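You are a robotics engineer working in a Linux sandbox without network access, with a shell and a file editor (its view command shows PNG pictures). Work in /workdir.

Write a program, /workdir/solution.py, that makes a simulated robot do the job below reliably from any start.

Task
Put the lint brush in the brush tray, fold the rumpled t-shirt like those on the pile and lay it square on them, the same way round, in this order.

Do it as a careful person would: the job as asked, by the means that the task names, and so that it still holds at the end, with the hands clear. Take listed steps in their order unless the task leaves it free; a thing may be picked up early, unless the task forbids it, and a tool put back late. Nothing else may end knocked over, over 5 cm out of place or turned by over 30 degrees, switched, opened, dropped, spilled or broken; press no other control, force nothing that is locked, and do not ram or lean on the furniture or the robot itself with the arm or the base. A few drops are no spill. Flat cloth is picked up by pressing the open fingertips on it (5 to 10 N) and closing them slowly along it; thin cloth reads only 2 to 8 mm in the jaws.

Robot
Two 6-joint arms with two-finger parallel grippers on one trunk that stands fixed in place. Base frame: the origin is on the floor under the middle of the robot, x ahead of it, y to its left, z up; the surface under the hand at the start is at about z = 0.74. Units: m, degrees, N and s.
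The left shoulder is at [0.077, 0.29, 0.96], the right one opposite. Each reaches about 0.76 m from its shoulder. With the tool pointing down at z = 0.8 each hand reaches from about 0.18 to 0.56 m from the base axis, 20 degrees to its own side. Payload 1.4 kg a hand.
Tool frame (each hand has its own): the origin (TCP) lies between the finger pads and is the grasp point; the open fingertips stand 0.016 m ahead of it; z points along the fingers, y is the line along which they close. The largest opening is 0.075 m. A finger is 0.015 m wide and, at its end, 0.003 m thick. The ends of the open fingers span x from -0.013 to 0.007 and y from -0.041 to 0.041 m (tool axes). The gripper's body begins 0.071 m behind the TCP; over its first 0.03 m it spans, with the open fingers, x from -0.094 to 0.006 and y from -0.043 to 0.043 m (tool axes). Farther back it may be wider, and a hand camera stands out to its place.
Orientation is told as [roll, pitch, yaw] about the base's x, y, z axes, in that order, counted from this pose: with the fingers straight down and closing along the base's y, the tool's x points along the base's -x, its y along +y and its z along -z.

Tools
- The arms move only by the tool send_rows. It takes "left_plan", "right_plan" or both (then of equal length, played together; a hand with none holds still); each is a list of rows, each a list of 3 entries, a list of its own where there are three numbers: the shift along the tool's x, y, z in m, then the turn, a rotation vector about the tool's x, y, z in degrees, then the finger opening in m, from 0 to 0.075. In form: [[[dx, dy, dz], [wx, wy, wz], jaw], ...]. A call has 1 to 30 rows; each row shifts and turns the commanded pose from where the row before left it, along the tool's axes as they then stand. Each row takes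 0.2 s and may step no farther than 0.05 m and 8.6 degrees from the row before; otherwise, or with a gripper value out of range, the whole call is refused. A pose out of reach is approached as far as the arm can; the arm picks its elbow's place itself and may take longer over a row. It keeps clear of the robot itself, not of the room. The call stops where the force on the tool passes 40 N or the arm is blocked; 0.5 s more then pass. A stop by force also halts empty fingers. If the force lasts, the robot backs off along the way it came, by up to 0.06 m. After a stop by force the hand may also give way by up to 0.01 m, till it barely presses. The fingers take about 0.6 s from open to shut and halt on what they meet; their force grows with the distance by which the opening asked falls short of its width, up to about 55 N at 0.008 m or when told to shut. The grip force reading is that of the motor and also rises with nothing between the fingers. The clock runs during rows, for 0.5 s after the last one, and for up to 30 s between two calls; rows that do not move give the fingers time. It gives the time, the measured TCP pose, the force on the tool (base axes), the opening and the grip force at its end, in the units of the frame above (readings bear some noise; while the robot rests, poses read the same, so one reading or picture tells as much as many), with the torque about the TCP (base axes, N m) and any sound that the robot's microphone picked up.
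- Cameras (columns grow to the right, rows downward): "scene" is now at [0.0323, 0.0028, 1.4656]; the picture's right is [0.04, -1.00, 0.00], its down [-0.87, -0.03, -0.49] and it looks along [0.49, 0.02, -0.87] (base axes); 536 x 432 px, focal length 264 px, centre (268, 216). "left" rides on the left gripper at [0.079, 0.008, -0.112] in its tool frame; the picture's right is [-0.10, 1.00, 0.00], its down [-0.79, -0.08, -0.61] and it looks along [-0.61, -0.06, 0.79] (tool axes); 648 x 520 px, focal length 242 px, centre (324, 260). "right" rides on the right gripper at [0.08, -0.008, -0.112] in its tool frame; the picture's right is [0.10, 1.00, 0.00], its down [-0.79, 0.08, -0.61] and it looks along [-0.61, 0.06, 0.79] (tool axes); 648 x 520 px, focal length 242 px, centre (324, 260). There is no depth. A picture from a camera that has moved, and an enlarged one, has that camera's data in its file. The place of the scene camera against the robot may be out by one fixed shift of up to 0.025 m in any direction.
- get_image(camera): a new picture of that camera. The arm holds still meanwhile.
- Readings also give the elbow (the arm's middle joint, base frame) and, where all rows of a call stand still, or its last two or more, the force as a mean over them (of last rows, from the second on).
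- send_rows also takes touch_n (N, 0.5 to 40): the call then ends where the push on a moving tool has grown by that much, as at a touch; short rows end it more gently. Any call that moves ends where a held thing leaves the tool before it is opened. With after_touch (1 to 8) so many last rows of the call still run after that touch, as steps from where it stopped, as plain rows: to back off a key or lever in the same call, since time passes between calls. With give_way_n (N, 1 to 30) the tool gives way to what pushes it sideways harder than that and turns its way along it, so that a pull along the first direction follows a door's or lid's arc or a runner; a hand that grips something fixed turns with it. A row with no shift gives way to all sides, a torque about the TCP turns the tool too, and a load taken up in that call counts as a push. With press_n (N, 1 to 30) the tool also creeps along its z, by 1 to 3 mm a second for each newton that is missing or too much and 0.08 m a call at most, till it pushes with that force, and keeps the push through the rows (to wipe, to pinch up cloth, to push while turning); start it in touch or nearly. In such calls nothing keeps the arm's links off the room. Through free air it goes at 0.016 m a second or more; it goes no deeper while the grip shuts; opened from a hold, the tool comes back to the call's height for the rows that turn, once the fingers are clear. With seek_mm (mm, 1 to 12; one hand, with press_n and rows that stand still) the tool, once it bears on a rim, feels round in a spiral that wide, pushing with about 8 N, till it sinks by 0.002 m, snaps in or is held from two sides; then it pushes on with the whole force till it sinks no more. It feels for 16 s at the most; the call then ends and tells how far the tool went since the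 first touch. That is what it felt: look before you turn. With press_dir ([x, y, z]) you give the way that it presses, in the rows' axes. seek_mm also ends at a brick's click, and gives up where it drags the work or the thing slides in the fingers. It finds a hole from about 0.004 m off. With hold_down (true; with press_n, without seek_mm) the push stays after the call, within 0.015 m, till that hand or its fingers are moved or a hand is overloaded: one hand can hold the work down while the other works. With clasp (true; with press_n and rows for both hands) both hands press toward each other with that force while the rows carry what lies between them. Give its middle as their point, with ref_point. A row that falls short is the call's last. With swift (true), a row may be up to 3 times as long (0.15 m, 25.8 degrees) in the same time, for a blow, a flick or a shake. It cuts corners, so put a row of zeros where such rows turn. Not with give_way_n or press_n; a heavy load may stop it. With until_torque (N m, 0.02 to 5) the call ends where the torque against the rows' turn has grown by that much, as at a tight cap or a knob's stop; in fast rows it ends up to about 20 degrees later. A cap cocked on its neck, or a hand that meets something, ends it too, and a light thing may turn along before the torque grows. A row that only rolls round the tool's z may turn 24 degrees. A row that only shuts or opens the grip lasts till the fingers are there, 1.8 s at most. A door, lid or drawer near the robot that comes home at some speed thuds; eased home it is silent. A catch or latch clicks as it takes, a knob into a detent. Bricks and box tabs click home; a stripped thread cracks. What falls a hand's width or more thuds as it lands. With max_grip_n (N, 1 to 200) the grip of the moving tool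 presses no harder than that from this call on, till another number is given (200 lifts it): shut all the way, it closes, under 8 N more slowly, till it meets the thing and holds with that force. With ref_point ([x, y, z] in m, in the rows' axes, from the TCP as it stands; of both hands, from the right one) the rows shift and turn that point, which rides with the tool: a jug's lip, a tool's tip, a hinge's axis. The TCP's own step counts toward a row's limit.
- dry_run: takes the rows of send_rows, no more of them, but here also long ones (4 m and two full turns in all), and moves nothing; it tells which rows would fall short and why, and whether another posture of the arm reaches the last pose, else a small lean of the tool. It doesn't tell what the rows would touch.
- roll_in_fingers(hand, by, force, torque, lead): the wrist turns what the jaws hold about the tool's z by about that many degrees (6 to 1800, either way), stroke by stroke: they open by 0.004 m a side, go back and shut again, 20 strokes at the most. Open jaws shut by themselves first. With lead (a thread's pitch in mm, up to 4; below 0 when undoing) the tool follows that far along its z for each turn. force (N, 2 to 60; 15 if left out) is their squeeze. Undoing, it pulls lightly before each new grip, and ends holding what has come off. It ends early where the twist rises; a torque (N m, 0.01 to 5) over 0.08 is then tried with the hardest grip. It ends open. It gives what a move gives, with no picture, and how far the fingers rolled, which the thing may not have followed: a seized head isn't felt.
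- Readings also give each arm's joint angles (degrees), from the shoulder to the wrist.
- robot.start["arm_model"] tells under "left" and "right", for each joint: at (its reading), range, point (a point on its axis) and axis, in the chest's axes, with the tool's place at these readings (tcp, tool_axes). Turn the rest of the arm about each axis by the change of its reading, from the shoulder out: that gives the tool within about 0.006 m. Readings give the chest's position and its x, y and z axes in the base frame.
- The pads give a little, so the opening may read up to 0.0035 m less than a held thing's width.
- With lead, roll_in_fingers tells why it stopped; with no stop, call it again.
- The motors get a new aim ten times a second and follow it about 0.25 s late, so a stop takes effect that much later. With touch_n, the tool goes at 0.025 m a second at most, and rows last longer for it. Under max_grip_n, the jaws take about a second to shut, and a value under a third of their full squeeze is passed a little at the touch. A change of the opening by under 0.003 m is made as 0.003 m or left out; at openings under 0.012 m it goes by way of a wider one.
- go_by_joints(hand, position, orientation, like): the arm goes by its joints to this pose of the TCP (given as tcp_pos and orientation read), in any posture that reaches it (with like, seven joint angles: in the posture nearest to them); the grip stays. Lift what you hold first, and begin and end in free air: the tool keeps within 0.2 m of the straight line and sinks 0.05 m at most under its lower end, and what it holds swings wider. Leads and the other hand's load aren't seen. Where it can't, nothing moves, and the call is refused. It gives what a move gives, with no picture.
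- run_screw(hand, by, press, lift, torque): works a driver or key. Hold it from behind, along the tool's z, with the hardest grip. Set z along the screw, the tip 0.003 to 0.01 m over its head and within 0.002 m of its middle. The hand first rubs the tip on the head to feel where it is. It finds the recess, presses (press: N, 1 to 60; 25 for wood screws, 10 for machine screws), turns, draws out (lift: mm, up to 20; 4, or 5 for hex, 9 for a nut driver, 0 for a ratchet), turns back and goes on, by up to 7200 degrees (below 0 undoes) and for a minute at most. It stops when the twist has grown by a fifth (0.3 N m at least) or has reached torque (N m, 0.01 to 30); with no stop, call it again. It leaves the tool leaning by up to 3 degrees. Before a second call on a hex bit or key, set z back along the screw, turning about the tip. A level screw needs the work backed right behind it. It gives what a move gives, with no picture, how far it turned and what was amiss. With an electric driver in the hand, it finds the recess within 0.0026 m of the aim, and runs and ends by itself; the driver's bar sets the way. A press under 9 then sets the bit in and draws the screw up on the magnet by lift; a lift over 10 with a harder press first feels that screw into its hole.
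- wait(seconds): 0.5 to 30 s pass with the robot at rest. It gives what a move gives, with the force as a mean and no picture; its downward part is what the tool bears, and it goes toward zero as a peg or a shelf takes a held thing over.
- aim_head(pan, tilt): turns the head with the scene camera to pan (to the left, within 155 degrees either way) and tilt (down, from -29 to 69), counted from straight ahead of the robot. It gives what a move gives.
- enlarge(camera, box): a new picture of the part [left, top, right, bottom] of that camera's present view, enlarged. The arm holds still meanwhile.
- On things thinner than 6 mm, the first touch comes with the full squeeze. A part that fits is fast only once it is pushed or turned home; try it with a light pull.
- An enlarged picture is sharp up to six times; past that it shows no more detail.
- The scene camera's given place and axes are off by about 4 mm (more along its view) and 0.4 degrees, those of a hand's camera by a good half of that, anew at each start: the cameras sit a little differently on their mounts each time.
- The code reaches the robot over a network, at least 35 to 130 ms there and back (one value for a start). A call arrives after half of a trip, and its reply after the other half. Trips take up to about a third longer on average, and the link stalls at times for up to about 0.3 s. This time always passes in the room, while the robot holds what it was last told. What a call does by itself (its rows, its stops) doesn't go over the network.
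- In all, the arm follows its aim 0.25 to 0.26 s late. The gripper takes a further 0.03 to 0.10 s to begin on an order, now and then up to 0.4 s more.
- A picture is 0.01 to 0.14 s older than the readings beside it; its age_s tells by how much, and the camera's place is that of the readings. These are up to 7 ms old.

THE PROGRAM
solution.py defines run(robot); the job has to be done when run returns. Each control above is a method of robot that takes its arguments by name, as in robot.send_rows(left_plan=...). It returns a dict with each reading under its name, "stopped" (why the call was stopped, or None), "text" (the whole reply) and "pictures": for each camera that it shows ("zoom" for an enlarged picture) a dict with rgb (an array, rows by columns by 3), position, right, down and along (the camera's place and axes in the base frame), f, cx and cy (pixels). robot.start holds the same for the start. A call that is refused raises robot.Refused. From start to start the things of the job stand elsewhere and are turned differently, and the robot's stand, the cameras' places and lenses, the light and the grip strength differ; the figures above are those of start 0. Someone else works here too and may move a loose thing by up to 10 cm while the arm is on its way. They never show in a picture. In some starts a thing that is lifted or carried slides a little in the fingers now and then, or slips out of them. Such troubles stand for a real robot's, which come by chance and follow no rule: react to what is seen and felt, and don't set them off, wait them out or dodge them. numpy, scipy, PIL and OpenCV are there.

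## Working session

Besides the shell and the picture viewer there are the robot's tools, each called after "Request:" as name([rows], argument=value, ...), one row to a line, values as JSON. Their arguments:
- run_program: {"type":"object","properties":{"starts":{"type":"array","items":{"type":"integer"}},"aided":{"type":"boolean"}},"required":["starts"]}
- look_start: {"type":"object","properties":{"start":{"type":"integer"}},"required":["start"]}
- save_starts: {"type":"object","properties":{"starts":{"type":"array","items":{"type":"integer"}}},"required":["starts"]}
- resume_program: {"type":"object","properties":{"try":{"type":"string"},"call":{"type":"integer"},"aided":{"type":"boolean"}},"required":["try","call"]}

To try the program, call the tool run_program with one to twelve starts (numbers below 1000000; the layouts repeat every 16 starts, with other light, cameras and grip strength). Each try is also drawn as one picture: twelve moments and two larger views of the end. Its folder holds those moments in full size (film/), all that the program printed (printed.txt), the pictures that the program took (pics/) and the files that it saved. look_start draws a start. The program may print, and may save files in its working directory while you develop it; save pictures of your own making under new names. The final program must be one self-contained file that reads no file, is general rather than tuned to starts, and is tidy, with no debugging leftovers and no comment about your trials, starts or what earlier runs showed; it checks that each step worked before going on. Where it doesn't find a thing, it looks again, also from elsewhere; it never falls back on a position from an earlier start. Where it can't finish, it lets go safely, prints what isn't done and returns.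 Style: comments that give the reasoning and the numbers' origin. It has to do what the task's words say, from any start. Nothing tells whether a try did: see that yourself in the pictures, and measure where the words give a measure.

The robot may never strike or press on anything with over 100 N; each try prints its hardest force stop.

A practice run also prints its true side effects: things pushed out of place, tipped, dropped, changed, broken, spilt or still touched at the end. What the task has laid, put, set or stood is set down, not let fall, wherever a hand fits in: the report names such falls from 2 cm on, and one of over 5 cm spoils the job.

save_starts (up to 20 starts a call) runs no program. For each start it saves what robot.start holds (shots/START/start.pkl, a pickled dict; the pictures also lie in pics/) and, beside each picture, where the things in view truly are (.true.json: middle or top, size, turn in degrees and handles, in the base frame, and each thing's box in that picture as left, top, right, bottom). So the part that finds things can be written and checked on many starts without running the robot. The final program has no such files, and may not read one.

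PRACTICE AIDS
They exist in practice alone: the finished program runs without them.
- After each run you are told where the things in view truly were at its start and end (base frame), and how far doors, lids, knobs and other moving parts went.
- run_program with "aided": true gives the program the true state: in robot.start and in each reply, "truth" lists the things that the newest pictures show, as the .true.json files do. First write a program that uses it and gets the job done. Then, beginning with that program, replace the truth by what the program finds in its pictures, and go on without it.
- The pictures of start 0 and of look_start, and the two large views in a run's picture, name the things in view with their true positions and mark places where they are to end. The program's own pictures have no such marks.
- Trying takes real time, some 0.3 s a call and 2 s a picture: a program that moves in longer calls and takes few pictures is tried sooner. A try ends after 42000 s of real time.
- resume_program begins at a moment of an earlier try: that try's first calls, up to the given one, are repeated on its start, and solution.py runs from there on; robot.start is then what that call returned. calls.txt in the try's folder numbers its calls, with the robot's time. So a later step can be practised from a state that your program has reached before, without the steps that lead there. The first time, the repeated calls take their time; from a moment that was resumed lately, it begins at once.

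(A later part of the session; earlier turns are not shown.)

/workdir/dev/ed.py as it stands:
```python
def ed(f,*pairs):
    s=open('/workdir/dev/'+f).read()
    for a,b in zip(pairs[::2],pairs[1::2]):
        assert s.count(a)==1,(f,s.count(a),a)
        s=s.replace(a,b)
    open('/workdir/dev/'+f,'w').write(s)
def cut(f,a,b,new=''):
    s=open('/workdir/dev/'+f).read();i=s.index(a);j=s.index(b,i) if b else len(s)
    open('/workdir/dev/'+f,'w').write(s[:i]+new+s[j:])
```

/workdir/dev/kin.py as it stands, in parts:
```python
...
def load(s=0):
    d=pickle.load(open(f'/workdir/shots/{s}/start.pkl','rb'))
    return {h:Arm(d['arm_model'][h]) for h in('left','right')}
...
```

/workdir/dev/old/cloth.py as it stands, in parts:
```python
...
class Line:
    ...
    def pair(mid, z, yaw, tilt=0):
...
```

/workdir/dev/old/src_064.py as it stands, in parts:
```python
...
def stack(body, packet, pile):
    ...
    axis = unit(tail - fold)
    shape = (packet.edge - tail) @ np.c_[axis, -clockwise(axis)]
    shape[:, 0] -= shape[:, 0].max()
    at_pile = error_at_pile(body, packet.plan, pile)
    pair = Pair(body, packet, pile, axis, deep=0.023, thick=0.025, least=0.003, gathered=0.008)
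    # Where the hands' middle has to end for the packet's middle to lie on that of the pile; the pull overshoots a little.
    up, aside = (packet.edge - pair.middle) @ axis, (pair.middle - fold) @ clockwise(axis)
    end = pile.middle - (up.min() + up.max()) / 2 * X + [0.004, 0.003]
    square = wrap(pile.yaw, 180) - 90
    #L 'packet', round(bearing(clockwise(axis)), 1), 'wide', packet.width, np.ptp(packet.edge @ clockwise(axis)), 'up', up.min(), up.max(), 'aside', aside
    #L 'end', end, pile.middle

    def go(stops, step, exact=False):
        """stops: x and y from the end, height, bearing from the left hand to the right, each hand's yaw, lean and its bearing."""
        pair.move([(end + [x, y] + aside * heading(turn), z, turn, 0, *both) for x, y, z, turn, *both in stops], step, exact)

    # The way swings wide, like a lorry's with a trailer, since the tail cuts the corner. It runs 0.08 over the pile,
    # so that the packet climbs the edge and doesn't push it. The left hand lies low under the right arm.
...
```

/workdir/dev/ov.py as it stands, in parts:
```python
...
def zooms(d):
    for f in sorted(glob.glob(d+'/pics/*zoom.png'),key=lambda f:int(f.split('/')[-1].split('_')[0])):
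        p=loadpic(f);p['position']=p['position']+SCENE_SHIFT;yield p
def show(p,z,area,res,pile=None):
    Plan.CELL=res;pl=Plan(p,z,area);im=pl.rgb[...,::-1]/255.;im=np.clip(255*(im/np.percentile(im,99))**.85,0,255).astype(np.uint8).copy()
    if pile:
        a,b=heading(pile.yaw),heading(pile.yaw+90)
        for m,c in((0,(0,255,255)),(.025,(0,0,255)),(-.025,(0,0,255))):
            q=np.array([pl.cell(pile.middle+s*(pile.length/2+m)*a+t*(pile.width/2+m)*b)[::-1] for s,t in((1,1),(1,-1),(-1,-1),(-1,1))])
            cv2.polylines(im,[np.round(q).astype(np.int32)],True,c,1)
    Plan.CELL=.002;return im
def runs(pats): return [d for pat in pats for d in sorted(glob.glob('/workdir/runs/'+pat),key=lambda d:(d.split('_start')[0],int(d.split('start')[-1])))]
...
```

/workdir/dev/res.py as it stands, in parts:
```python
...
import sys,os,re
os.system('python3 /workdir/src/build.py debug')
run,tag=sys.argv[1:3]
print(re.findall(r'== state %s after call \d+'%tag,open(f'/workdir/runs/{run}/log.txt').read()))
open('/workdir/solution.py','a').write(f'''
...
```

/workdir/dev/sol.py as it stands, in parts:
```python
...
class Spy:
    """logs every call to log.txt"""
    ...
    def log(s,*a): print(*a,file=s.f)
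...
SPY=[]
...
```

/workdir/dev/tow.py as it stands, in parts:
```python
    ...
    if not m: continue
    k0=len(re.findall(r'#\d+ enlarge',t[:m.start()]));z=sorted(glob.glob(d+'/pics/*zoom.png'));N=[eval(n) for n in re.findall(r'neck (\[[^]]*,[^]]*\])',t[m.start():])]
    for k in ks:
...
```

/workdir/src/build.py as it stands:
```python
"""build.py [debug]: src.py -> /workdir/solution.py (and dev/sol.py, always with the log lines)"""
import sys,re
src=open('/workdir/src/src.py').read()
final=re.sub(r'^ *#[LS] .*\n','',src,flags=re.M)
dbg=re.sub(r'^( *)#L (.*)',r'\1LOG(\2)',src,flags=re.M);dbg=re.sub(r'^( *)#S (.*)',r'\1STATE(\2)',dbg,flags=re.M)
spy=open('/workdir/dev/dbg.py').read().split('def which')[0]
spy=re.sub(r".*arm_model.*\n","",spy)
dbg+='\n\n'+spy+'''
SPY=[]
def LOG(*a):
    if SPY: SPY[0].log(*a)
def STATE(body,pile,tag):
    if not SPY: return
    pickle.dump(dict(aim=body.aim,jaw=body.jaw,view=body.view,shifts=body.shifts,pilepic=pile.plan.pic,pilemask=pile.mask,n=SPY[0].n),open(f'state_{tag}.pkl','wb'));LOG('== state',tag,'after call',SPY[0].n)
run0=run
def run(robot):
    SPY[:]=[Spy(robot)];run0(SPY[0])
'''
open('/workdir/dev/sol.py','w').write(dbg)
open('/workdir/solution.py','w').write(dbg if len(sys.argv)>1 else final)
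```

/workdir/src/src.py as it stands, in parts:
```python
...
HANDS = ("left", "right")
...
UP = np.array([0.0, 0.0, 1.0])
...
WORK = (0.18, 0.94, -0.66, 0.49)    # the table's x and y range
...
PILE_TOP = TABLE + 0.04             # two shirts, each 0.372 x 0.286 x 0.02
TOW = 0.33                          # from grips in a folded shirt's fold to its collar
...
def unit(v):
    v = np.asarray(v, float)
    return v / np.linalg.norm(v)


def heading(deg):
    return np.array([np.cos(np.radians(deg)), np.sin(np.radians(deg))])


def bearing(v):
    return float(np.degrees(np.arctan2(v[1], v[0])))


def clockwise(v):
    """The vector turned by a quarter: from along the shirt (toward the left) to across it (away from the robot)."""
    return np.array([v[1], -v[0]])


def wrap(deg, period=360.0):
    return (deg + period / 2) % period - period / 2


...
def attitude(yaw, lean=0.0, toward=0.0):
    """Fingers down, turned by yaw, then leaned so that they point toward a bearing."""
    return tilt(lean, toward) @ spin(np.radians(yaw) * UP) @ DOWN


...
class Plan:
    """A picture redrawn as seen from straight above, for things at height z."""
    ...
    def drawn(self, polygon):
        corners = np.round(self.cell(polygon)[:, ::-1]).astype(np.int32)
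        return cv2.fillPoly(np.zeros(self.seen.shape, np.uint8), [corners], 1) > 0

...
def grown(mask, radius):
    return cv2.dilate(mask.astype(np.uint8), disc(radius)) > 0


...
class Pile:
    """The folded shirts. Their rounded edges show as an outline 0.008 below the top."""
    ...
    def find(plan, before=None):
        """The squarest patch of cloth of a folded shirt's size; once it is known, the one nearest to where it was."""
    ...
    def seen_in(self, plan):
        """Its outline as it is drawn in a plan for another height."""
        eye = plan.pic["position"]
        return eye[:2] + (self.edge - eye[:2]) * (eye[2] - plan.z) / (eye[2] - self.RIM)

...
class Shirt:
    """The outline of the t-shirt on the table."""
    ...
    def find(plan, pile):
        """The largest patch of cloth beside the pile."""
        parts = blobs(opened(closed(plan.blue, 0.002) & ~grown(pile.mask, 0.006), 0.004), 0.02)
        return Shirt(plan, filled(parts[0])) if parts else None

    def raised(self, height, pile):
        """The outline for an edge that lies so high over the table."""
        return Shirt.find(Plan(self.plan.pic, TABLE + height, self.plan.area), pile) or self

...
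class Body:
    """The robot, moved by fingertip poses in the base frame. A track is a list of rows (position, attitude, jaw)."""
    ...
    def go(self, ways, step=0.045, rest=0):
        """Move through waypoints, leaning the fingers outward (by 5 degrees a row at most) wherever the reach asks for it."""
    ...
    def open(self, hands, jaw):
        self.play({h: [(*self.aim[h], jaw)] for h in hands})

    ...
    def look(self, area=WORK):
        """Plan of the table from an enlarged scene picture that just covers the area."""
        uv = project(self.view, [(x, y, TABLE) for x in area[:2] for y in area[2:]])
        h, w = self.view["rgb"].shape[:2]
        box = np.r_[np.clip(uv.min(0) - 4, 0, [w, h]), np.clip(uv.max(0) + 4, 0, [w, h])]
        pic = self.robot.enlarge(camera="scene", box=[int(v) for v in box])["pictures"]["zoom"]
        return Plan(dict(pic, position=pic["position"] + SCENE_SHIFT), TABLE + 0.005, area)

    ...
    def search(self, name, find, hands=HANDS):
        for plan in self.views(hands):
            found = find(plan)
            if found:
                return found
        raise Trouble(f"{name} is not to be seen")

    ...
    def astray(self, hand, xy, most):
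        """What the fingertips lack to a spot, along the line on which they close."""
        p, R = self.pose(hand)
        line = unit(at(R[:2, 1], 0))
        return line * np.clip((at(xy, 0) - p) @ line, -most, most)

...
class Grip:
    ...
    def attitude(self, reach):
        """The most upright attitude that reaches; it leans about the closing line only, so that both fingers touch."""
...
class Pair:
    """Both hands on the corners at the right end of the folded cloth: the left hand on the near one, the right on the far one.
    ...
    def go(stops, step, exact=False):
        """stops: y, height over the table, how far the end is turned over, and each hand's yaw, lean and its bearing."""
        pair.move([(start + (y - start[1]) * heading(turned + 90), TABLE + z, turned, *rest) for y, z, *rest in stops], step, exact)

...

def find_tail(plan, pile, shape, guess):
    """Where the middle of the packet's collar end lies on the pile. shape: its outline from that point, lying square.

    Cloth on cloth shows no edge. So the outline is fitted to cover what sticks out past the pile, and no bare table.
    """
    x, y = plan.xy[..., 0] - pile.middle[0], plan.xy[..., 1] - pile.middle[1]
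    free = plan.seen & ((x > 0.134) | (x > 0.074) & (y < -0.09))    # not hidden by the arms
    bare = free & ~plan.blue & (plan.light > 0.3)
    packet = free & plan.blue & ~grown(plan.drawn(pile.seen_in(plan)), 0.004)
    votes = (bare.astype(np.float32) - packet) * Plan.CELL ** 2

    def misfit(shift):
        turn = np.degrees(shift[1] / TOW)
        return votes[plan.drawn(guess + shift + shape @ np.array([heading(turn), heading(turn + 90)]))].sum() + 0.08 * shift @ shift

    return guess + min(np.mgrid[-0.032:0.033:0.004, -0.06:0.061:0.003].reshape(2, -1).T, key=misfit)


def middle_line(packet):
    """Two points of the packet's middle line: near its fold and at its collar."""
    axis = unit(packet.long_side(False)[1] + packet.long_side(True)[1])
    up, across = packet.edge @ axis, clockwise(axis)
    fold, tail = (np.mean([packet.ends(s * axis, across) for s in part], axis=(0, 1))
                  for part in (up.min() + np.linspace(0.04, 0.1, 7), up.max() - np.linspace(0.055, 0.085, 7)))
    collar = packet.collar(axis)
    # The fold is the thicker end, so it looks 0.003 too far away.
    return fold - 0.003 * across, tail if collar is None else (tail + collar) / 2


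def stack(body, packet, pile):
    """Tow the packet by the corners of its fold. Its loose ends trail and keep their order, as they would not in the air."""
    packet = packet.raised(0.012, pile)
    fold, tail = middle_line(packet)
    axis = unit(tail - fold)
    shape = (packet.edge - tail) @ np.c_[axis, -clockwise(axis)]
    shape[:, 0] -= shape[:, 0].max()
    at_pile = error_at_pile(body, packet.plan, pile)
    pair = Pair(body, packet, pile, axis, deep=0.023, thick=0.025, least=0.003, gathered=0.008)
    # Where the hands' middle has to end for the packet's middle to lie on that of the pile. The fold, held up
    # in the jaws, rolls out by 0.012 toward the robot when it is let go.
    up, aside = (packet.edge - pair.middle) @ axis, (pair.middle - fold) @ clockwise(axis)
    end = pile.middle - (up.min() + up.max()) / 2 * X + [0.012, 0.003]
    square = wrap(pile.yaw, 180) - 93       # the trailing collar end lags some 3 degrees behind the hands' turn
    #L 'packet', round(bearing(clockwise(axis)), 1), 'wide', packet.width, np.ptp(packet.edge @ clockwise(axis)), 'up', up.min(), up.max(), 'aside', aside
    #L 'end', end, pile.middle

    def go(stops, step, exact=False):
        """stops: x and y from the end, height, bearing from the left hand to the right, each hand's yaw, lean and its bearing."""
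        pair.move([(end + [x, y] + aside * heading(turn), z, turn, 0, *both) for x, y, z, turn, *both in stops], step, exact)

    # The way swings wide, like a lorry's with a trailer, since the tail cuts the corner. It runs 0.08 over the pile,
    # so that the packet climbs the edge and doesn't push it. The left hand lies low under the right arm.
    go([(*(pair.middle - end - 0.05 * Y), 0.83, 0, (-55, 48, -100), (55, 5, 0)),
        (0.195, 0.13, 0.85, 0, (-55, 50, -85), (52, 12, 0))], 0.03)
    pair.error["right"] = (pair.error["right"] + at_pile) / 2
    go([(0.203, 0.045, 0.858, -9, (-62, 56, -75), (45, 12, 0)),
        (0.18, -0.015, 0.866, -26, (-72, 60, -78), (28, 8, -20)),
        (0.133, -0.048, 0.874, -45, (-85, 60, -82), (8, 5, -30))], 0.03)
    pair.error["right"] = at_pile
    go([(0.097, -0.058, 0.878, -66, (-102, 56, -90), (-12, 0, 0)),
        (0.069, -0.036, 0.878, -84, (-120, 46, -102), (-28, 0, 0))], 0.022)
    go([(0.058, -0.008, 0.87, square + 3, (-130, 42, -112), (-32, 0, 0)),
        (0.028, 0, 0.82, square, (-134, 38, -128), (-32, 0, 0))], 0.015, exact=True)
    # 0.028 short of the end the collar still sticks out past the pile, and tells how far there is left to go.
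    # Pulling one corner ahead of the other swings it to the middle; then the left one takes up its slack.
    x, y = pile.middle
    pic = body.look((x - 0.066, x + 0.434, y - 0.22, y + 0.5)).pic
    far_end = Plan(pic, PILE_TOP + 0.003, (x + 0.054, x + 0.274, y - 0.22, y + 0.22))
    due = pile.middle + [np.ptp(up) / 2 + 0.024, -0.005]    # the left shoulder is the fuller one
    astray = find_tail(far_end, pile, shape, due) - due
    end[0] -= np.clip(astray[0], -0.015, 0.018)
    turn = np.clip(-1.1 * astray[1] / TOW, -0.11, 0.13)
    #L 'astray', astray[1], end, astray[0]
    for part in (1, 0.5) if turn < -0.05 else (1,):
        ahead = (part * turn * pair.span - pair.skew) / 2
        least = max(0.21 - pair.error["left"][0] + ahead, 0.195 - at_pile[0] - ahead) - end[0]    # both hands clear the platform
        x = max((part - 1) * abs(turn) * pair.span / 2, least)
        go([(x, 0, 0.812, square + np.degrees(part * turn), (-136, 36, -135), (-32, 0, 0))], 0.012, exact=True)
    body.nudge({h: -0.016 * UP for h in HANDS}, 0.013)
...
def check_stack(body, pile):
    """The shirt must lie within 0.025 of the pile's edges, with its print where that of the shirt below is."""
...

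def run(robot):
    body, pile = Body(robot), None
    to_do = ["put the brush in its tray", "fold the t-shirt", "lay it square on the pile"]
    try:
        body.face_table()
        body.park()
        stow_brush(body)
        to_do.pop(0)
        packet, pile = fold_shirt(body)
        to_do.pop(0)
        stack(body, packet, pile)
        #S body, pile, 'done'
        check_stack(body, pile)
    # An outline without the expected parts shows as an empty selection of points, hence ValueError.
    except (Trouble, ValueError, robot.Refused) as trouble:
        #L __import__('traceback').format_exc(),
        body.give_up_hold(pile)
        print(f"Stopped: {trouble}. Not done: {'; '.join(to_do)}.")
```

```bash
cd /workdir/dev; cat > /tmp/tr.py <<'E'
import sys,pickle;sys.path.insert(0,'/workdir/dev')
from sol import *
end=np.array([.234,-.391]);span=.21
def sim(stops,L=.27,v=True):
    H=np.array([.53,-.065]);P=H+L*heading(90+5+30)
    for x,y,t in stops:
        H2=end+[x,y]+span/2*heading(t);l=H2-span*heading(t)
        for s in np.linspace(0,1,40):
            h=H+(H2-H)*s;d=np.linalg.norm(P-h)
            if d>L:P=h+(P-h)*L/d
        H=H2
        if v:print((x,y,t),'hitch',H.round(3),'left',l.round(3),'%.3f'%np.linalg.norm(l-[.077,.29]),'P',P.round(3),'d %.3f'%np.linalg.norm(P-H),'fold %.0f'%(bearing(P-H)-120))
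    print('P error',(P-end-[.23,.03]).round(3))
sim([(0.195,0.13,0),(0.203,0.045,-9),(0.18,-0.015,-26),(0.133,-0.048,-45),(0.097,-0.058,-66),(0.069,-0.036,-84),(0.058,-0.008,-89),(0.028,0,-90),(0,0,-90)])
sim([(0.21,0.13,0),(0.222,0.04,-10),(0.205,-0.03,-28),(0.165,-0.078,-47),(0.125,-0.098,-64),(0.085,-0.082,-78),(0.062,-0.042,-86),(0.052,-0.008,-90),(0.028,0,-90),(0,0,-90)])
E
python3 /tmp/tr.py
cat > /tmp/e.py <<'E'
from ed import *
s=open('../src/src.py').read()
a=s.index("    # The way swings wide, like a lorry's");b=s.index("    # 0.028 short of the end the collar")
s=s[:a]+'''    # The cloth can't push, so in the turn the packet follows the right hand like a trailer 0.27 long, and the way
    # swings as wide as such a trailer needs. It runs 0.09 over the pile, so that the packet climbs the edge and
    # doesn't push it. The left hand lies low under the right arm.
    go([(*(pair.middle - end - 0.05 * Y), 0.83, 0, (-55, 48, -100), (55, 5, 0)),
        (0.21, 0.13, 0.85, 0, (-55, 50, -85), (52, 12, 0))], 0.03)
    pair.error["right"] = (pair.error["right"] + at_pile) / 2
    go([(0.222, 0.04, 0.858, -10, (-62, 59, -75), (45, 14, -5)),
        (0.205, -0.03, 0.868, -28, (-70, 68, -75), (28, 12, -20)),
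        (0.165, -0.078, 0.878, -47, (-80, 73, -76), (8, 8, -30))], 0.03)
    pair.error["right"] = at_pile
    go([(0.125, -0.098, 0.882, -64, (-90, 72, -78), (-8, 4, -35)),
        (0.085, -0.082, 0.882, -78, (-104, 62, -87), (-20, 0, 0)),
        (0.062, -0.042, 0.878, -86, (-120, 48, -101), (-28, 0, 0))], 0.022)
    go([(0.052, -0.008, 0.868, square, (-130, 42, -112), (-32, 0, 0)),
        (0.028, 0, 0.82, square, (-134, 38, -128), (-32, 0, 0))], 0.015, exact=True)
'''+s[b:]
s=s.replace("    square = wrap(pile.yaw, 180) - 93       # the trailing collar end lags some 3 degrees behind the hands' turn\n","    square = wrap(pile.yaw, 180) - 90\n")
open('../src/src.py','w').write(s)
E
PYTHONPATH=. python3 /tmp/e.py
cat > res2.py <<'E'
"""res2.py run : debug solution that resumes the tow after both grips, with a picture after each move"""
import sys,os,re
os.system('python3 /workdir/src/build.py debug')
run=sys.argv[1];t=open(f'/workdir/runs/{run}/log.txt').read()
m=list(re.finditer(r'^pair \[(.*?)\] \[(.*?)\] (\S+) (\S+) (.*)',t,re.M))[-1]
print('call',re.findall(r'^#(\d+)',t[:m.start()],re.M)[-1])
v=lambda s:[float(q) for q in s.split()]
ap=v(re.search(r'^at pile \[(.*)\]',t,re.M)[1])
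k=len(re.findall(r'#\d+ enlarge',t.split('== state packet')[0]))
open('/workdir/solution.py','a').write(f'''
def run(robot):
    global error_at_pile
    from numpy import array
    import glob
    SPY[:]=[Spy(robot)];r=SPY[0];r.start['arm_model']=pickle.load(open('/workdir/shots/0/start.pkl','rb'))['arm_model']
    d=pickle.load(open('/workdir/runs/{run}/state_packet.pkl','rb'))
    body=Body(r);body.jaw={{h:0 for h in HANDS}};body.view=d['view'];body.shifts=d['shifts']
    body.aim={{h:(body.aim[h][0]+.003*UP,body.aim[h][1]) for h in HANDS}}
    body.aim['left']=body.aim['left'][0],attitude(-55,48,-105)
    d=pickle.load(open('/workdir/runs/{run}/state_done.pkl','rb'))
    plan=Plan(d['pilepic'],.745,WORK);pile=Pile(plan,d['pilemask'])
    error_at_pile=lambda *a:array({ap})
    def init(s,body,*a,**k):
        s.body=body;s.middle=(array({v(m[1])})+array({v(m[2])}))/2;s.span={m[3]};s.skew={m[4]};s.error={m[5]};s.lead={{h:np.zeros(3) for h in HANDS}}
    Pair.__init__=init;mv=Pair.move
    def move(s,stops,step,exact=False):
        if exact: return mv(s,stops,step,exact)
        for q in stops:
            mv(s,[q],step)
            if q[0][1]<-.3: body.look()
    Pair.move=move
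    stack(body,Shirt.find(plan,pile),pile)
    try: check_stack(body,pile)
    except Trouble as t: print(t)
''')
E
python3 res2.py 067_start57
```

```text
(0.195, 0.13, 0) hitch [ 0.534 -0.261] left [ 0.324 -0.261] 0.604 P [ 0.451 -0.004] d 0.270 fold -12
(0.203, 0.045, -9) hitch [ 0.541 -0.362] left [ 0.333 -0.33 ] 0.670 P [ 0.477 -0.1  ] d 0.270 fold -16
(0.18, -0.015, -26) hitch [ 0.508 -0.452] left [ 0.32 -0.36] 0.694 P [ 0.489 -0.183] d 0.270 fold -26
(0.133, -0.048, -45) hitch [ 0.441 -0.513] left [ 0.293 -0.365] 0.689 P [ 0.486 -0.247] d 0.270 fold -39
(0.097, -0.058, -66) hitch [ 0.374 -0.545] left [ 0.288 -0.353] 0.677 P [ 0.472 -0.294] d 0.270 fold -51
(0.069, -0.036, -84) hitch [ 0.314 -0.531] left [ 0.292 -0.323] 0.649 P [ 0.465 -0.307] d 0.270 fold -64
(0.058, -0.008, -89) hitch [ 0.294 -0.504] left [ 0.29  -0.294] 0.622 P [ 0.465 -0.307] d 0.260 fold -71
(0.028, 0, -90) hitch [ 0.262 -0.496] left [ 0.262 -0.286] 0.605 P [ 0.46  -0.312] d 0.270 fold -77
(0, 0, -90) hitch [ 0.234 -0.496] left [ 0.234 -0.286] 0.597 P [ 0.444 -0.326] d 0.270 fold -81
P error [-0.02   0.035]
(0.21, 0.13, 0) hitch [ 0.549 -0.261] left [ 0.339 -0.261] 0.610 P [ 0.456 -0.007] d 0.270 fold -10
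(0.222, 0.04, -10) hitch [ 0.559 -0.369] left [ 0.353 -0.333] 0.681 P [ 0.488 -0.109] d 0.270 fold -15
(0.205, -0.03, -28) hitch [ 0.532 -0.47 ] left [ 0.346 -0.372] 0.714 P [ 0.505 -0.202] d 0.270 fold -24
(0.165, -0.078, -47) hitch [ 0.471 -0.546] left [ 0.327 -0.392] 0.727 P [ 0.503 -0.278] d 0.270 fold -37
(0.125, -0.098, -64) hitch [ 0.405 -0.583] left [ 0.313 -0.395] 0.724 P [ 0.491 -0.328] d 0.270 fold -49
(0.085, -0.082, -78) hitch [ 0.341 -0.576] left [ 0.297 -0.37 ] 0.696 P [ 0.482 -0.346] d 0.270 fold -62
(0.062, -0.042, -86) hitch [ 0.303 -0.538] left [ 0.289 -0.328] 0.653 P [ 0.482 -0.346] d 0.262 fold -73
(0.052, -0.008, -90) hitch [ 0.286 -0.504] left [ 0.286 -0.294] 0.620 P [ 0.482 -0.346] d 0.252 fold -81
(0.028, 0, -90) hitch [ 0.262 -0.496] left [ 0.262 -0.286] 0.605 P [ 0.482 -0.346] d 0.267 fold -86
(0, 0, -90) hitch [ 0.234 -0.496] left [ 0.234 -0.286] 0.597 P [ 0.465 -0.357] d 0.270 fold -89
P error [0.001 0.004]
call 198
```

Request:
resume_program(try="067_start57", call=198)

```text
start 57: the program ran to its end; ended at 375 s after 28 calls; force stops 0; side effects: lint brush was let fall 2 cm into its place; picture: runs/068_start57/film.png
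truly, at the start (base frame, m): lint brush middle [0.404, 0.315, 0.752], turned -45.0 degrees; brush tray top [0.696, -0.401, 0.744], turned -85.0 degrees; cleanroom t-shirt middle [0.451, -0.041, 0.754], its own corners (two of the hem, then the upper outer ends) [[0.212, 0.164, 0.742], [0.201, -0.19, 0.764], [0.577, -0.237, 0.743], [0.594, 0.231, 0.747]], the middle of its top edge [0.597, -0.049, 0.77], 44% lying open; folded cleanroom t-shirt middle [0.367, -0.396, 0.769], turned -89.0 degrees; folded cleanroom t-shirt middle [0.385, -0.403, 0.749], turned -91.0 degrees
truly, at the end (base frame, m): lint brush middle [0.707, -0.408, 0.756], turned -86.0 degrees; brush tray top [0.696, -0.401, 0.744], turned -85.0 degrees; cleanroom t-shirt middle [0.346, -0.401, 0.793], its own corners (two of the hem, then the upper outer ends) [[0.439, -0.332, 0.785], [0.453, -0.461, 0.792], [0.316, -0.45, 0.786], [0.446, -0.422, 0.787]], the middle of its top edge [0.538, -0.408, 0.781], 27% lying open; folded cleanroom t-shirt middle [0.367, -0.396, 0.769], turned -89.0 degrees; folded cleanroom t-shirt middle [0.385, -0.403, 0.749], turned -91.0 degrees
The t-shirt lies on the pile: it passes the pile's edges by 0.9 cm and its print is 1.3 cm off.
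```

```bash
cd /workdir/dev; cut -c1-160 ../runs/068_start57/log.txt | grep -v enlarge; cat > zz.py <<'E'
import sys
from ov import *
rows=[]
for d in runs(sys.argv[2:]):
    Z=list(zooms(d))[-int(sys.argv[1]):]
    ims=[show(z,.78,(.14,.7,-.66,.2),.86/510) for z in Z];ims+=[ims[0]*0]*(-len(ims)%3)
    rows+=[np.hstack(ims[i:i+3]) for i in range(0,len(ims),3)]
cv2.imwrite('/workdir/view/a.png',np.vstack(rows))
E
python3 zz.py 9 '068*'
```

```text
packet 7.4 wide 0.28081109619140626 0.2814772638663697 up -0.041657373178831655 0.3363977579413962 aside 0.0032745079411996307
end [ 0.23442363 -0.39125925] [ 0.36979382 -0.39425925]
#1 send_rows {'left_plan': 3, 'right_plan': 3} t=346.9 real=17
      l [0.3155, -0.1142, 0.8399] [-38.8, -30.6, -43.0] F [-1.7, 2.3, -1.7] w 0.0065 g 29.1
      r [0.5168, -0.1322, 0.8516] [-6.1, -6.1, 56.1] F [-7.5, -3.6, -2.0] w 0.0038 g 31.9
#2 send_rows {'left_plan': 5, 'right_plan': 5} t=348.5 real=41
      l [0.3302, -0.2521, 0.872] [-31.9, -41.6, -42.1] F [-6.2, 10.8, -0.6] w 0.0065 g 29.9
      r [0.5331, -0.2702, 0.8666] [-9.6, -7.2, 52.8] F [10.7, 2.2, -0.3] w 0.0038 g 31.7
#3 send_rows {'left_plan': 4, 'right_plan': 4} t=349.9 real=62
      l [0.3393, -0.3225, 0.8749] [-23.3, -55.3, -47.8] F [-6.6, 13.1, 0.0] w 0.0061 g 29.2
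      r [0.5418, -0.3622, 0.8748] [-10.3, -9.4, 46.2] F [3.2, 1.0, -0.3] w 0.0038 g 31.2
#5 send_rows {'left_plan': 4, 'right_plan': 4} t=351.4 real=90
      l [0.3339, -0.3604, 0.8792] [-16.2, -69.1, -57.3] F [-3.3, 9.8, 0.6] w 0.0061 g 28.8
      r [0.5206, -0.4616, 0.8927] [-9.3, -9.4, 29.9] F [-13.3, 4.9, -3.8] w 0.0038 g 31.7
#7 send_rows {'left_plan': 4, 'right_plan': 4} t=352.9 real=114
      l [0.3147, -0.3848, 0.8909] [14.3, -78.2, -90.2] F [-5.7, 14.4, 0.6] w 0.0061 g 29.1
      r [0.4602, -0.5379, 0.8984] [-4.4, -7.9, 9.5] F [-10.6, 7.4, -2.9] w 0.0038 g 31.0
#9 send_rows {'left_plan': 4, 'right_plan': 4} t=354.4 real=136
      l [0.2985, -0.389, 0.8868] [40.9, -73.1, -119.6] F [1.2, -1.3, -2.0] w 0.0061 g 28.9
      r [0.4022, -0.5668, 0.8956] [-0.9, -5.0, -6.8] F [7.1, -3.0, 0.2] w 0.0038 g 31.3
#11 send_rows {'left_plan': 3, 'right_plan': 3} t=355.7 real=159
      l [0.2799, -0.3679, 0.8809] [34.5, -61.6, -124.2] F [4.1, -13.3, -3.9] w 0.0061 g 28.4
      r [0.3387, -0.5616, 0.8952] [1.2, -1.6, -18.7] F [8.4, -6.6, 1.1] w 0.0038 g 30.7
#13 send_rows {'left_plan': 3, 'right_plan': 3} t=357.0 real=182
      l [0.2735, -0.3256, 0.8776] [28.9, -49.2, -134.0] F [2.9, -8.1, -2.3] w 0.0061 g 28.5
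      r [0.3024, -0.5252, 0.891] [1.4, -1.6, -26.6] F [5.5, -4.8, 1.1] w 0.0038 g 31.1
#15 send_rows {'left_plan': 7, 'right_plan': 7} t=359.1 real=216
      l [0.2531, -0.29, 0.8389] [19.2, -42.6, -143.7] F [3.4, -7.8, 0.0] w 0.0061 g 28.1
      r [0.2639, -0.4832, 0.8374] [1.4, -2.1, -31.5] F [3.0, -1.5, 1.3] w 0.0038 g 30.9
#16 send_rows {'left_plan': 1, 'right_plan': 1} t=359.9 real=228
      l [0.2526, -0.2891, 0.8316] [19.2, -42.6, -143.7] F [5.3, -11.3, 0.1] w 0.0061 g 27.8
      r [0.2562, -0.4823, 0.8325] [1.4, -1.7, -31.5] F [6.5, -2.9, -1.3] w 0.0038 g 31.2
#17 send_rows {'right_plan': 1} t=360.7 real=240
      r [0.256, -0.4827, 0.8346] [1.3, -2.2, -31.6] F [3.8, -2.0, -0.7] w 0.0038 g 31.3
astray 0.015000000000000013 [ 0.23842363 -0.39125925] -0.0040000000000000036
#19 send_rows {'left_plan': 3, 'right_plan': 3} t=362.2 real=263
      l [0.2365, -0.2912, 0.8351] [15.7, -41.5, -144.7] F [-6.5, 14.4, 0.1] w 0.0061 g 28.0
      r [0.2294, -0.4825, 0.8263] [1.3, -2.0, -31.6] F [4.4, -3.4, -0.5] w 0.0038 g 31.2
#20 send_rows {'left_plan': 1, 'right_plan': 1} t=363.0 real=274
      l [0.2337, -0.2893, 0.8214] [15.1, -41.4, -144.4] F [3.5, -6.5, 0.8] w 0.0061 g 28.3
      r [0.2264, -0.4821, 0.827] [1.2, -2.1, -31.6] F [3.7, -0.9, -1.4] w 0.0038 g 31.5
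#21 send_rows {'left_plan': 2, 'right_plan': 2} t=364.0 real=288
      l [0.2311, -0.2895, 0.8196] [15.8, -41.6, -145.0] F [-2.0, 4.8, -1.6] w 0.0061 g 28.2
      r [0.2268, -0.4818, 0.827] [1.2, -2.1, -31.5] F [1.2, 0.4, -0.7] w 0.0038 g 30.8
#22 send_rows {'left_plan': 1} t=364.8 real=301
      l [0.2286, -0.2904, 0.82] [15.7, -41.6, -145.2] F [0.4, 1.8, -1.9] w 0.0061 g 27.8
#23 send_rows {'left_plan': 1} t=365.6 real=313
      l [0.2279, -0.2885, 0.8242] [14.8, -41.5, -144.6] F [-1.1, 3.0, -0.7] w 0.0061 g 27.4
#24 send_rows {'left_plan': 2, 'right_plan': 2} t=366.6 real=329
      l [0.2285, -0.2906, 0.8221] [15.7, -41.6, -145.2] F [-0.8, 3.5, 1.1] w 0.0061 g 27.7
      r [0.2284, -0.4843, 0.8167] [1.1, -2.7, -31.6] F [0.2, 0.8, 1.7] w 0.0038 g 31.2
#25 send_rows {'left_plan': 8, 'right_plan': 8} t=369.0 real=362
      l [0.2379, -0.2394, 0.885] [12.7, -41.0, -143.4] F [2.4, -3.5, -3.7] w 0.0251 g 0.0
      r [0.2112, -0.496, 0.8984] [1.5, -0.9, -32.2] F [1.5, 1.1, -3.0] w 0.0251 g 0.2
#26 send_rows {'left_plan': 9, 'right_plan': 9} t=371.4 real=367
      l [0.2961, -0.0808, 0.9654] [5.8, -16.6, -81.2] F [-1.6, 0.6, -2.0] w 0.0251 g 0.1
      r [0.2478, -0.5382, 0.975] [1.1, -2.1, -30.7] F [-3.4, 2.3, -3.8] w 0.0251 g 0.0
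#27 send_rows {'left_plan': 13, 'right_plan': 13} t=374.6 real=369
      l [0.1982, 0.3293, 1.027] [-0.1, -15.0, 0.3] F [1.6, 0.1, 0.6] w 0.0749 g 0.1
      r [0.1806, -0.4803, 0.9966] [1.1, -11.6, -50.6] F [3.7, -2.4, 2.4] w 0.0749 g 0.2
```

View /workdir/view/a.png

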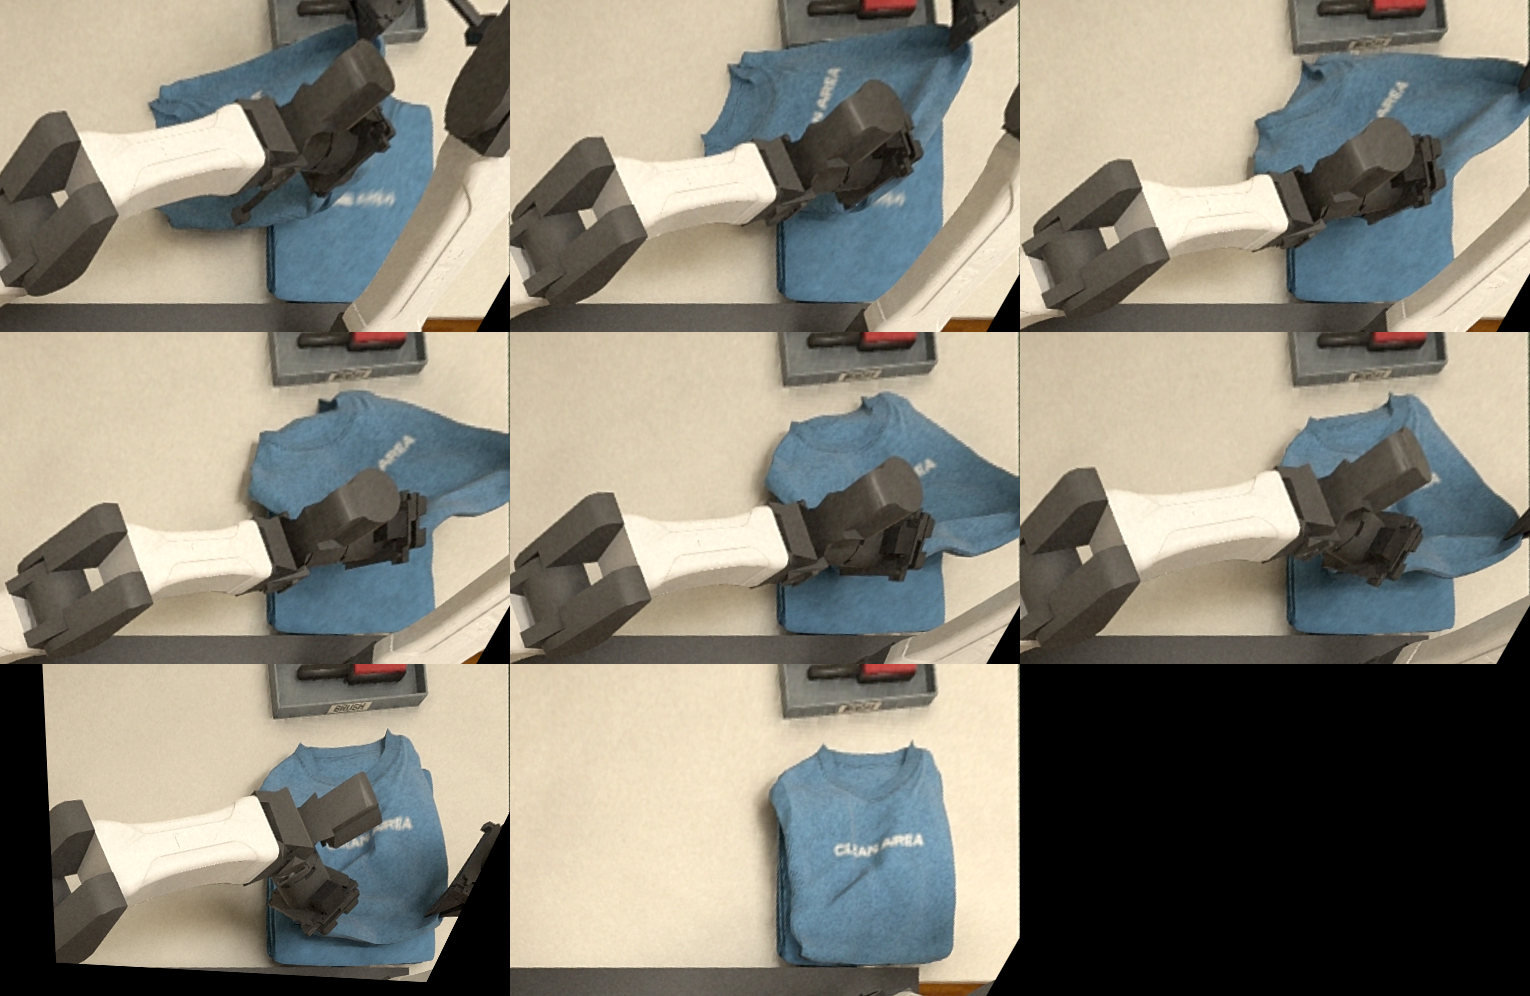

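```bash
cd /workdir/dev; cat > /tmp/e.py <<'E'
from ed import *
s=open('../src/src.py').read()
a=s.index("def find_tail(");b=s.index("def middle_line(")
s=s[:a]+'''def tail_astray(body, pile, shape, due, turned=0):
    """How far the packet's collar end lies from where it is due (from the pile's middle). shape: its outline from that point.

    Cloth on cloth shows no edge. So the outline is fitted to cover what sticks out past the pile, and no bare table.
    """
    x, y = pile.middle
    pic = body.look((x - 0.066, x + 0.434, y - 0.22, y + 0.5)).pic
    plan = Plan(pic, PILE_TOP + 0.003, (x + 0.054, x + 0.274, y + due[1] - 0.21, y + due[1] + 0.22))
    x, y = plan.xy[..., 0] - x, plan.xy[..., 1] - y
    free = plan.seen & ((x > 0.134) | (x > 0.074) & (y < -0.09))    # not hidden by the arms
    bare = free & ~plan.blue & (plan.light > 0.3)
    packet = free & plan.blue & ~grown(plan.drawn(pile.seen_in(plan)), 0.004)
    votes = (bare.astype(np.float32) - packet) * Plan.CELL ** 2

    def misfit(shift):
        turn = turned + np.degrees(shift @ heading(turned + 90) / TOW)
        covered = plan.drawn(pile.middle + due + shift + shape @ np.array([heading(turn), heading(turn + 90)]))
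        return votes[covered].sum() + 0.08 * shift @ shift

    return min(np.mgrid[-0.032:0.033:0.004, -0.06:0.061:0.003].reshape(2, -1).T, key=misfit)


'''+s[b:]
a=s.index("    x, y = pile.middle\n    pic = body.look((x - 0.066",s.index("def stack("));b=s.index("    end[0] -= np.clip(astray[0]")
s=s[:a]+'''    astray = tail_astray(body, pile, shape, [np.ptp(up) / 2 + 0.024, 0])
'''+s[b:]
open('../src/src.py','w').write(s)
E
PYTHONPATH=. python3 /tmp/e.py; python3 ../src/build.py debug; cat > /tmp/t.py <<'E'
import sys,re;sys.path.insert(0,'/workdir/dev')
from ov import *
Z0=list(zooms('/workdir/runs/067_start57'));Z=list(zooms('/workdir/runs/068_start57'))
pl=Plan(Z0[-3],.745,WORK);pile=Pile.find(pl,Pile.find(Plan(Z0[0],.745,WORK)));P=Shirt.find(pl,pile).raised(.012,pile)
f,tl=middle_line(P);a=unit(tl-f);shape=(P.edge-tl)@np.c_[a,-clockwise(a)];shape[:,0]-=shape[:,0].max()
class B:
    def __init__(s,p):s.pic=p
    def look(s,a):return s
ims=[]
for k,due,t in((2,[.18,.15],48),(3,[.2,.1],28),(4,[.205,.06],18),(5,[.21,.04],12),(6,[.213,0],0)):
    s=tail_astray(B(Z[k]),pile,shape,due,t);turn=t+np.degrees(s@heading(t+90)/TOW);print(k,(due+s).round(3),round(turn))
    A=(.3,.66,-.6,-.1);im=show(Z[k],.783,A,.001);q=pile.middle+due+s+shape@np.array([heading(turn),heading(turn+90)])
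    cv2.polylines(im,[np.round((np.array([A[1],A[3]])-q)[:,::-1]*1000).astype(np.int32)],True,(0,0,255),1);ims.append(im)
e=show(Z[-1],.79,(.14,.6,-.65,-.15),.001,pile)
ims=[np.pad(i,((0,100),(0,0),(0,0))) for i in ims]+[e]
cv2.imwrite('/workdir/view/a.png',np.vstack([np.hstack(ims[:3])[:360],np.hstack(ims[3:])]))
E
python3 /tmp/t.py
```

```text
2 [0.184 0.147] 47
3 [0.208 0.067] 22
4 [0.209 0.027] 12
5 [0.21  0.022] 9
6 [0.209 0.009] 2
```

View /workdir/view/a.png

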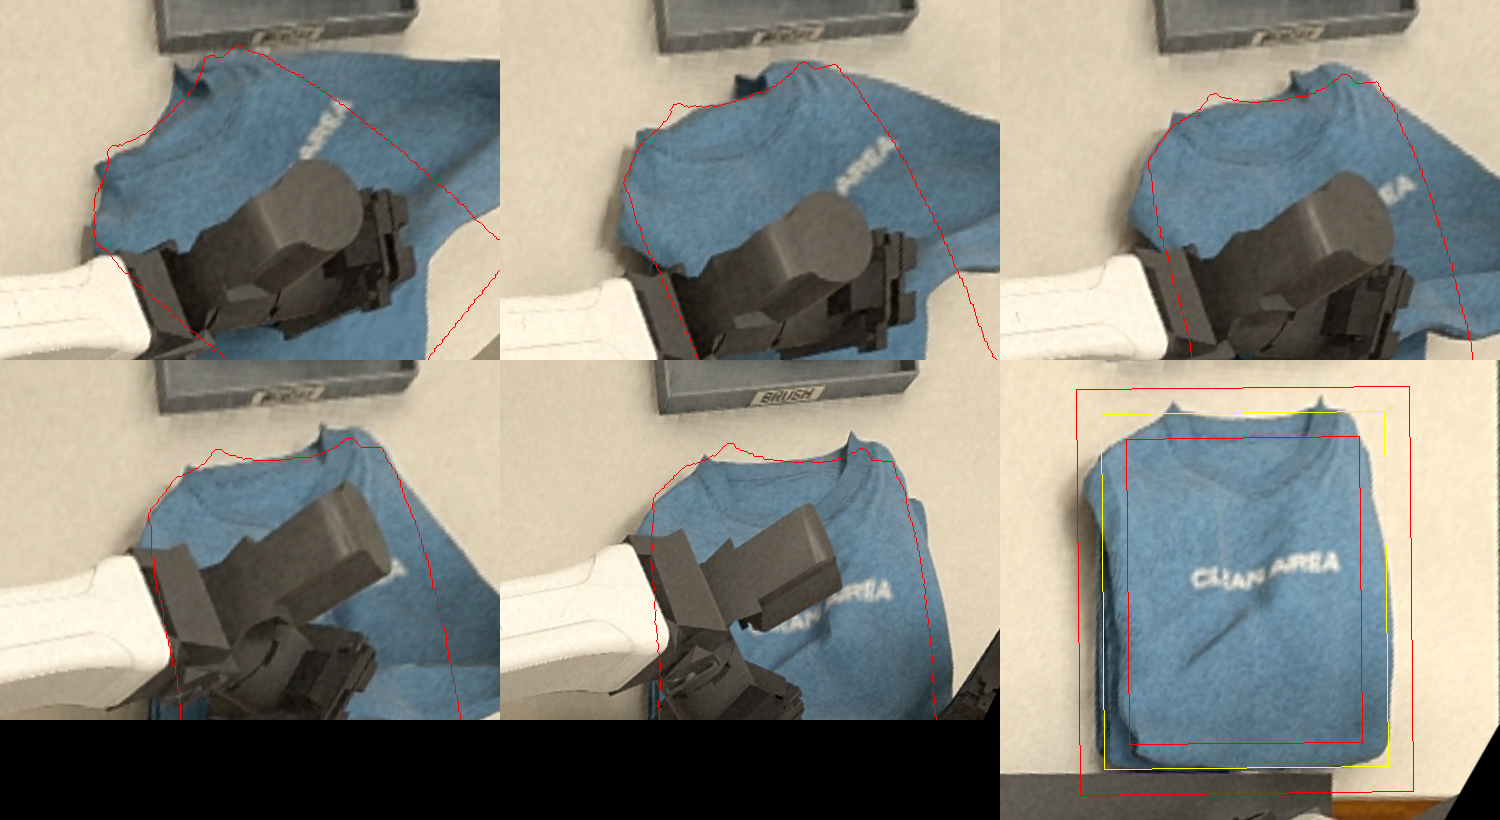

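```bash
cd /workdir/dev; cat > /tmp/e.py <<'E'
from ed import *
ed('../src/src.py',
'''    plan = Plan(pic, PILE_TOP + 0.003, (x + 0.054, x + 0.274, y + due[1] - 0.21, y + due[1] + 0.22))
''','''    # While the packet is still turned, its raised part covers the right half of the pile.
    plan = Plan(pic, PILE_TOP + 0.003, (x + 0.054, x + 0.274, y - (0.01 if turned else 0.22), y + 0.28))
''')
s=open('../src/src.py').read()
a=s.index("    go([(0.222, 0.04, 0.858");b=s.index("    # 0.028 short of the end the collar")
s=s[:a]+'''    go([(0.22, 0.04, 0.858, -10, (-62, 59, -75), (45, 14, -5)),
        (0.202, -0.026, 0.868, -28, (-70, 66, -75), (28, 12, -20)),
        (0.16, -0.066, 0.878, -47, (-82, 68, -77), (8, 8, -30))], 0.03)
    pair.error["right"] = at_pile
    go([(0.122, -0.074, 0.88, -63, (-92, 66, -81), (-8, 4, -35))], 0.022)
    # Here, at the widest, the collar should have 0.115 left to swing. What it lags behind that, the way is widened.
    wider = np.clip(tail_astray(body, pile, shape, [0.195, 0.115], 32)[1], -0.02, 0.03)
    #L 'wider', wider
    go([(0.106, -0.072 - wider, 0.882, -70, (-96, 64 + 300 * wider, -82), (-14, 2, -35)),
        (0.08, -0.058 - wider, 0.882, -80, (-108, 55 + 250 * wider, -90), (-22, 0, 0)),
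        (0.062, -0.03 - wider / 2, 0.878, -86, (-120, 47, -102), (-28, 0, 0))], 0.022)
    go([(0.052, -0.008, 0.868, square, (-130, 42, -112), (-32, 0, 0)),
        (0.028, 0, 0.82, square, (-134, 38, -128), (-32, 0, 0))], 0.015, exact=True)
'''+s[b:]
open('../src/src.py','w').write(s)
E
PYTHONPATH=. python3 /tmp/e.py; sed -i '/^    Pair.move=move$/d' res2.py; python3 res2.py 067_start57; sed -i 's/(3,\[.2,.1\],28)/(3,[.195,.115],32)/' /tmp/t.py; python3 /tmp/t.py
```

```text
call 198
2 [0.18 0.15] 48
3 [0.191 0.103] 31
4 [0.205 0.042] 15
5 [0.206 0.025] 10
6 [0.209 0.009] 2
```

Request:
resume_program(try="067_start57", call=198)

```text
start 57: the program ran to its end; ended at 372 s after 19 calls; force stops 0; side effects: lint brush was let fall 2 cm into its place; picture: runs/069_start57/film.png
truly, at the start (base frame, m): lint brush middle [0.404, 0.315, 0.752], turned -45.0 degrees; brush tray top [0.696, -0.401, 0.744], turned -85.0 degrees; cleanroom t-shirt middle [0.451, -0.041, 0.754], its own corners (two of the hem, then the upper outer ends) [[0.212, 0.164, 0.742], [0.201, -0.19, 0.764], [0.577, -0.237, 0.743], [0.594, 0.231, 0.747]], the middle of its top edge [0.597, -0.049, 0.77], 44% lying open; folded cleanroom t-shirt middle [0.367, -0.396, 0.769], turned -89.0 degrees; folded cleanroom t-shirt middle [0.385, -0.403, 0.749], turned -91.0 degrees
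truly, at the end (base frame, m): lint brush middle [0.707, -0.408, 0.756], turned -86.0 degrees; brush tray top [0.696, -0.401, 0.744], turned -85.0 degrees; cleanroom t-shirt middle [0.347, -0.396, 0.793], its own corners (two of the hem, then the upper outer ends) [[0.442, -0.325, 0.785], [0.453, -0.454, 0.792], [0.315, -0.446, 0.786], [0.447, -0.415, 0.785]], the middle of its top edge [0.538, -0.403, 0.781], 27% lying open; folded cleanroom t-shirt middle [0.367, -0.396, 0.769], turned -89.0 degrees; folded cleanroom t-shirt middle [0.385, -0.403, 0.749], turned -91.0 degrees
The t-shirt lies on the pile: it passes the pile's edges by 1.7 cm and its print is 1.2 cm off.
```

```bash
cd /workdir/dev; grep -E '^(wider|astray)|STOP|!!' ../runs/069_start57/log.txt; cat > /tmp/t2.py <<'E'
import sys,re;sys.path.insert(0,'/workdir/dev')
from ov import *
Z0=list(zooms('/workdir/runs/067_start57'));Z=list(zooms(runs([sys.argv[1]])[0]))
pl=Plan(Z0[-3],.745,WORK);pile=Pile.find(pl,Pile.find(Plan(Z0[0],.745,WORK)))
a=np.hstack([show(z,.79,(.14,.64,-.65,-.15),.001,pile) for z in Z[-3:]])
f=cv2.imread(runs([sys.argv[1]])[0]+'/film.png')[600:];f=cv2.resize(f,(1500,int(400*1500/1280)))
cv2.imwrite('/workdir/view/a.png',np.vstack([a,f]))
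E
python3 /tmp/t2.py '069*'; sed -n '1,/state brush/p' ../runs/067_start57/log.txt | cut -c1-170 | tail -32
```

```text
wider 0.006000000000000005
astray 0.018000000000000002 [ 0.23842363 -0.39125925] -0.004
      r [0.2838, 0.1821, 0.793] [21.1, 0.6, -12.1] F [5.6, 7.4, -1.9] w 0.0578 g 0.0
#21 send_rows {'right_plan': 1} t=29.7 real=23
      r [0.2812, 0.1812, 0.7935] [20.6, 0.8, -12.1] F [0.6, -1.0, -1.7] w 0.0578 g 0.1
#22 send_rows {'right_plan': 3} t=30.9 real=23
      r [0.286, 0.1949, 0.7782] [21.6, 0.5, -12.1] F [-4.3, -7.2, 2.2] w 0.0578 g 0.0
#23 send_rows {'right_plan': 10, 'press_n': 2, 'press_dir': [-9.543133158131697e-17, -0.3746065934159119, 0.9271838545667875], 'max_grip_n': 35} t=34.6 real=26
      r [0.2903, 0.2049, 0.765] [23.8, -0.4, -12.4] F [-2.4, -3.3, 6.0] w 0.0239 g 27.0
#24 send_rows {'right_plan': 2} t=36.4 real=28
      r [0.2835, 0.1934, 0.7707] [20.4, 0.9, -12.4] F [4.2, 7.1, -3.3] w 0.0228 g 30.4
#25 send_rows {'right_plan': 1} t=37.1 real=28
      r [0.2836, 0.1918, 0.8] [20.2, 0.9, -12.4] F [-0.2, -1.3, -2.2] w 0.0228 g 29.8
#26 enlarge {'camera': 'scene', 'box': [75, 124, 503, 333]} t=None real=29
#27 send_rows {'right_plan': 24} t=42.7 real=33
      r [0.6898, -0.3525, 0.821] [33.6, -1.0, -84.7] F [-15.5, 2.4, -0.7] w 0.0228 g 29.9
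#28 get_image {'camera': 'right'} t=None real=34
tray -0.015 2301
#29 send_rows {'right_plan': 2} t=43.8 real=35
      r [0.6796, -0.3493, 0.788] [32.5, -0.7, -84.6] F [14.3, -3.6, -2.6] w 0.0224 g 29.5
#30 send_rows {'right_plan': 1} t=44.5 real=36
      r [0.6773, -0.3499, 0.7865] [31.8, -0.5, -84.7] F [-3.9, 0.7, -1.8] w 0.0224 g 29.6
#31 send_rows {'right_plan': 3} t=45.7 real=37
      r [0.6863, -0.3514, 0.7889] [34.3, -1.2, -84.7] F [-2.3, 0.1, 1.7] w 0.0224 g 30.1
#32 send_rows {'right_plan': 1} t=46.7 real=37
      r [0.6856, -0.3514, 0.7859] [34.0, -1.1, -84.7] F [-4.8, 0.7, 1.9] w 0.0414 g 0.1
#33 send_rows {'right_plan': 7} t=48.7 real=39
      r [0.6335, -0.3534, 0.9155] [33.9, -1.3, -85.2] F [4.1, 0.4, -1.8] w 0.0414 g 0.1
#34 send_rows {'right_plan': 12} t=51.7 real=41
      r [0.1804, -0.4795, 1.0144] [-0.4, -10.6, -50.1] F [5.4, -3.8, 4.5] w 0.0749 g 0.0
#35 enlarge {'camera': 'scene', 'box': [75, 124, 503, 333]} t=None real=41
brush (array([ 0.72139826, -0.40319675]), -90.0) (array([ 0.70509991, -0.39719855]), -84.7528624534607)
#36 enlarge {'camera': 'scene', 'box': [75, 124, 503, 333]} t=None real=41
== state brush after call 36
```

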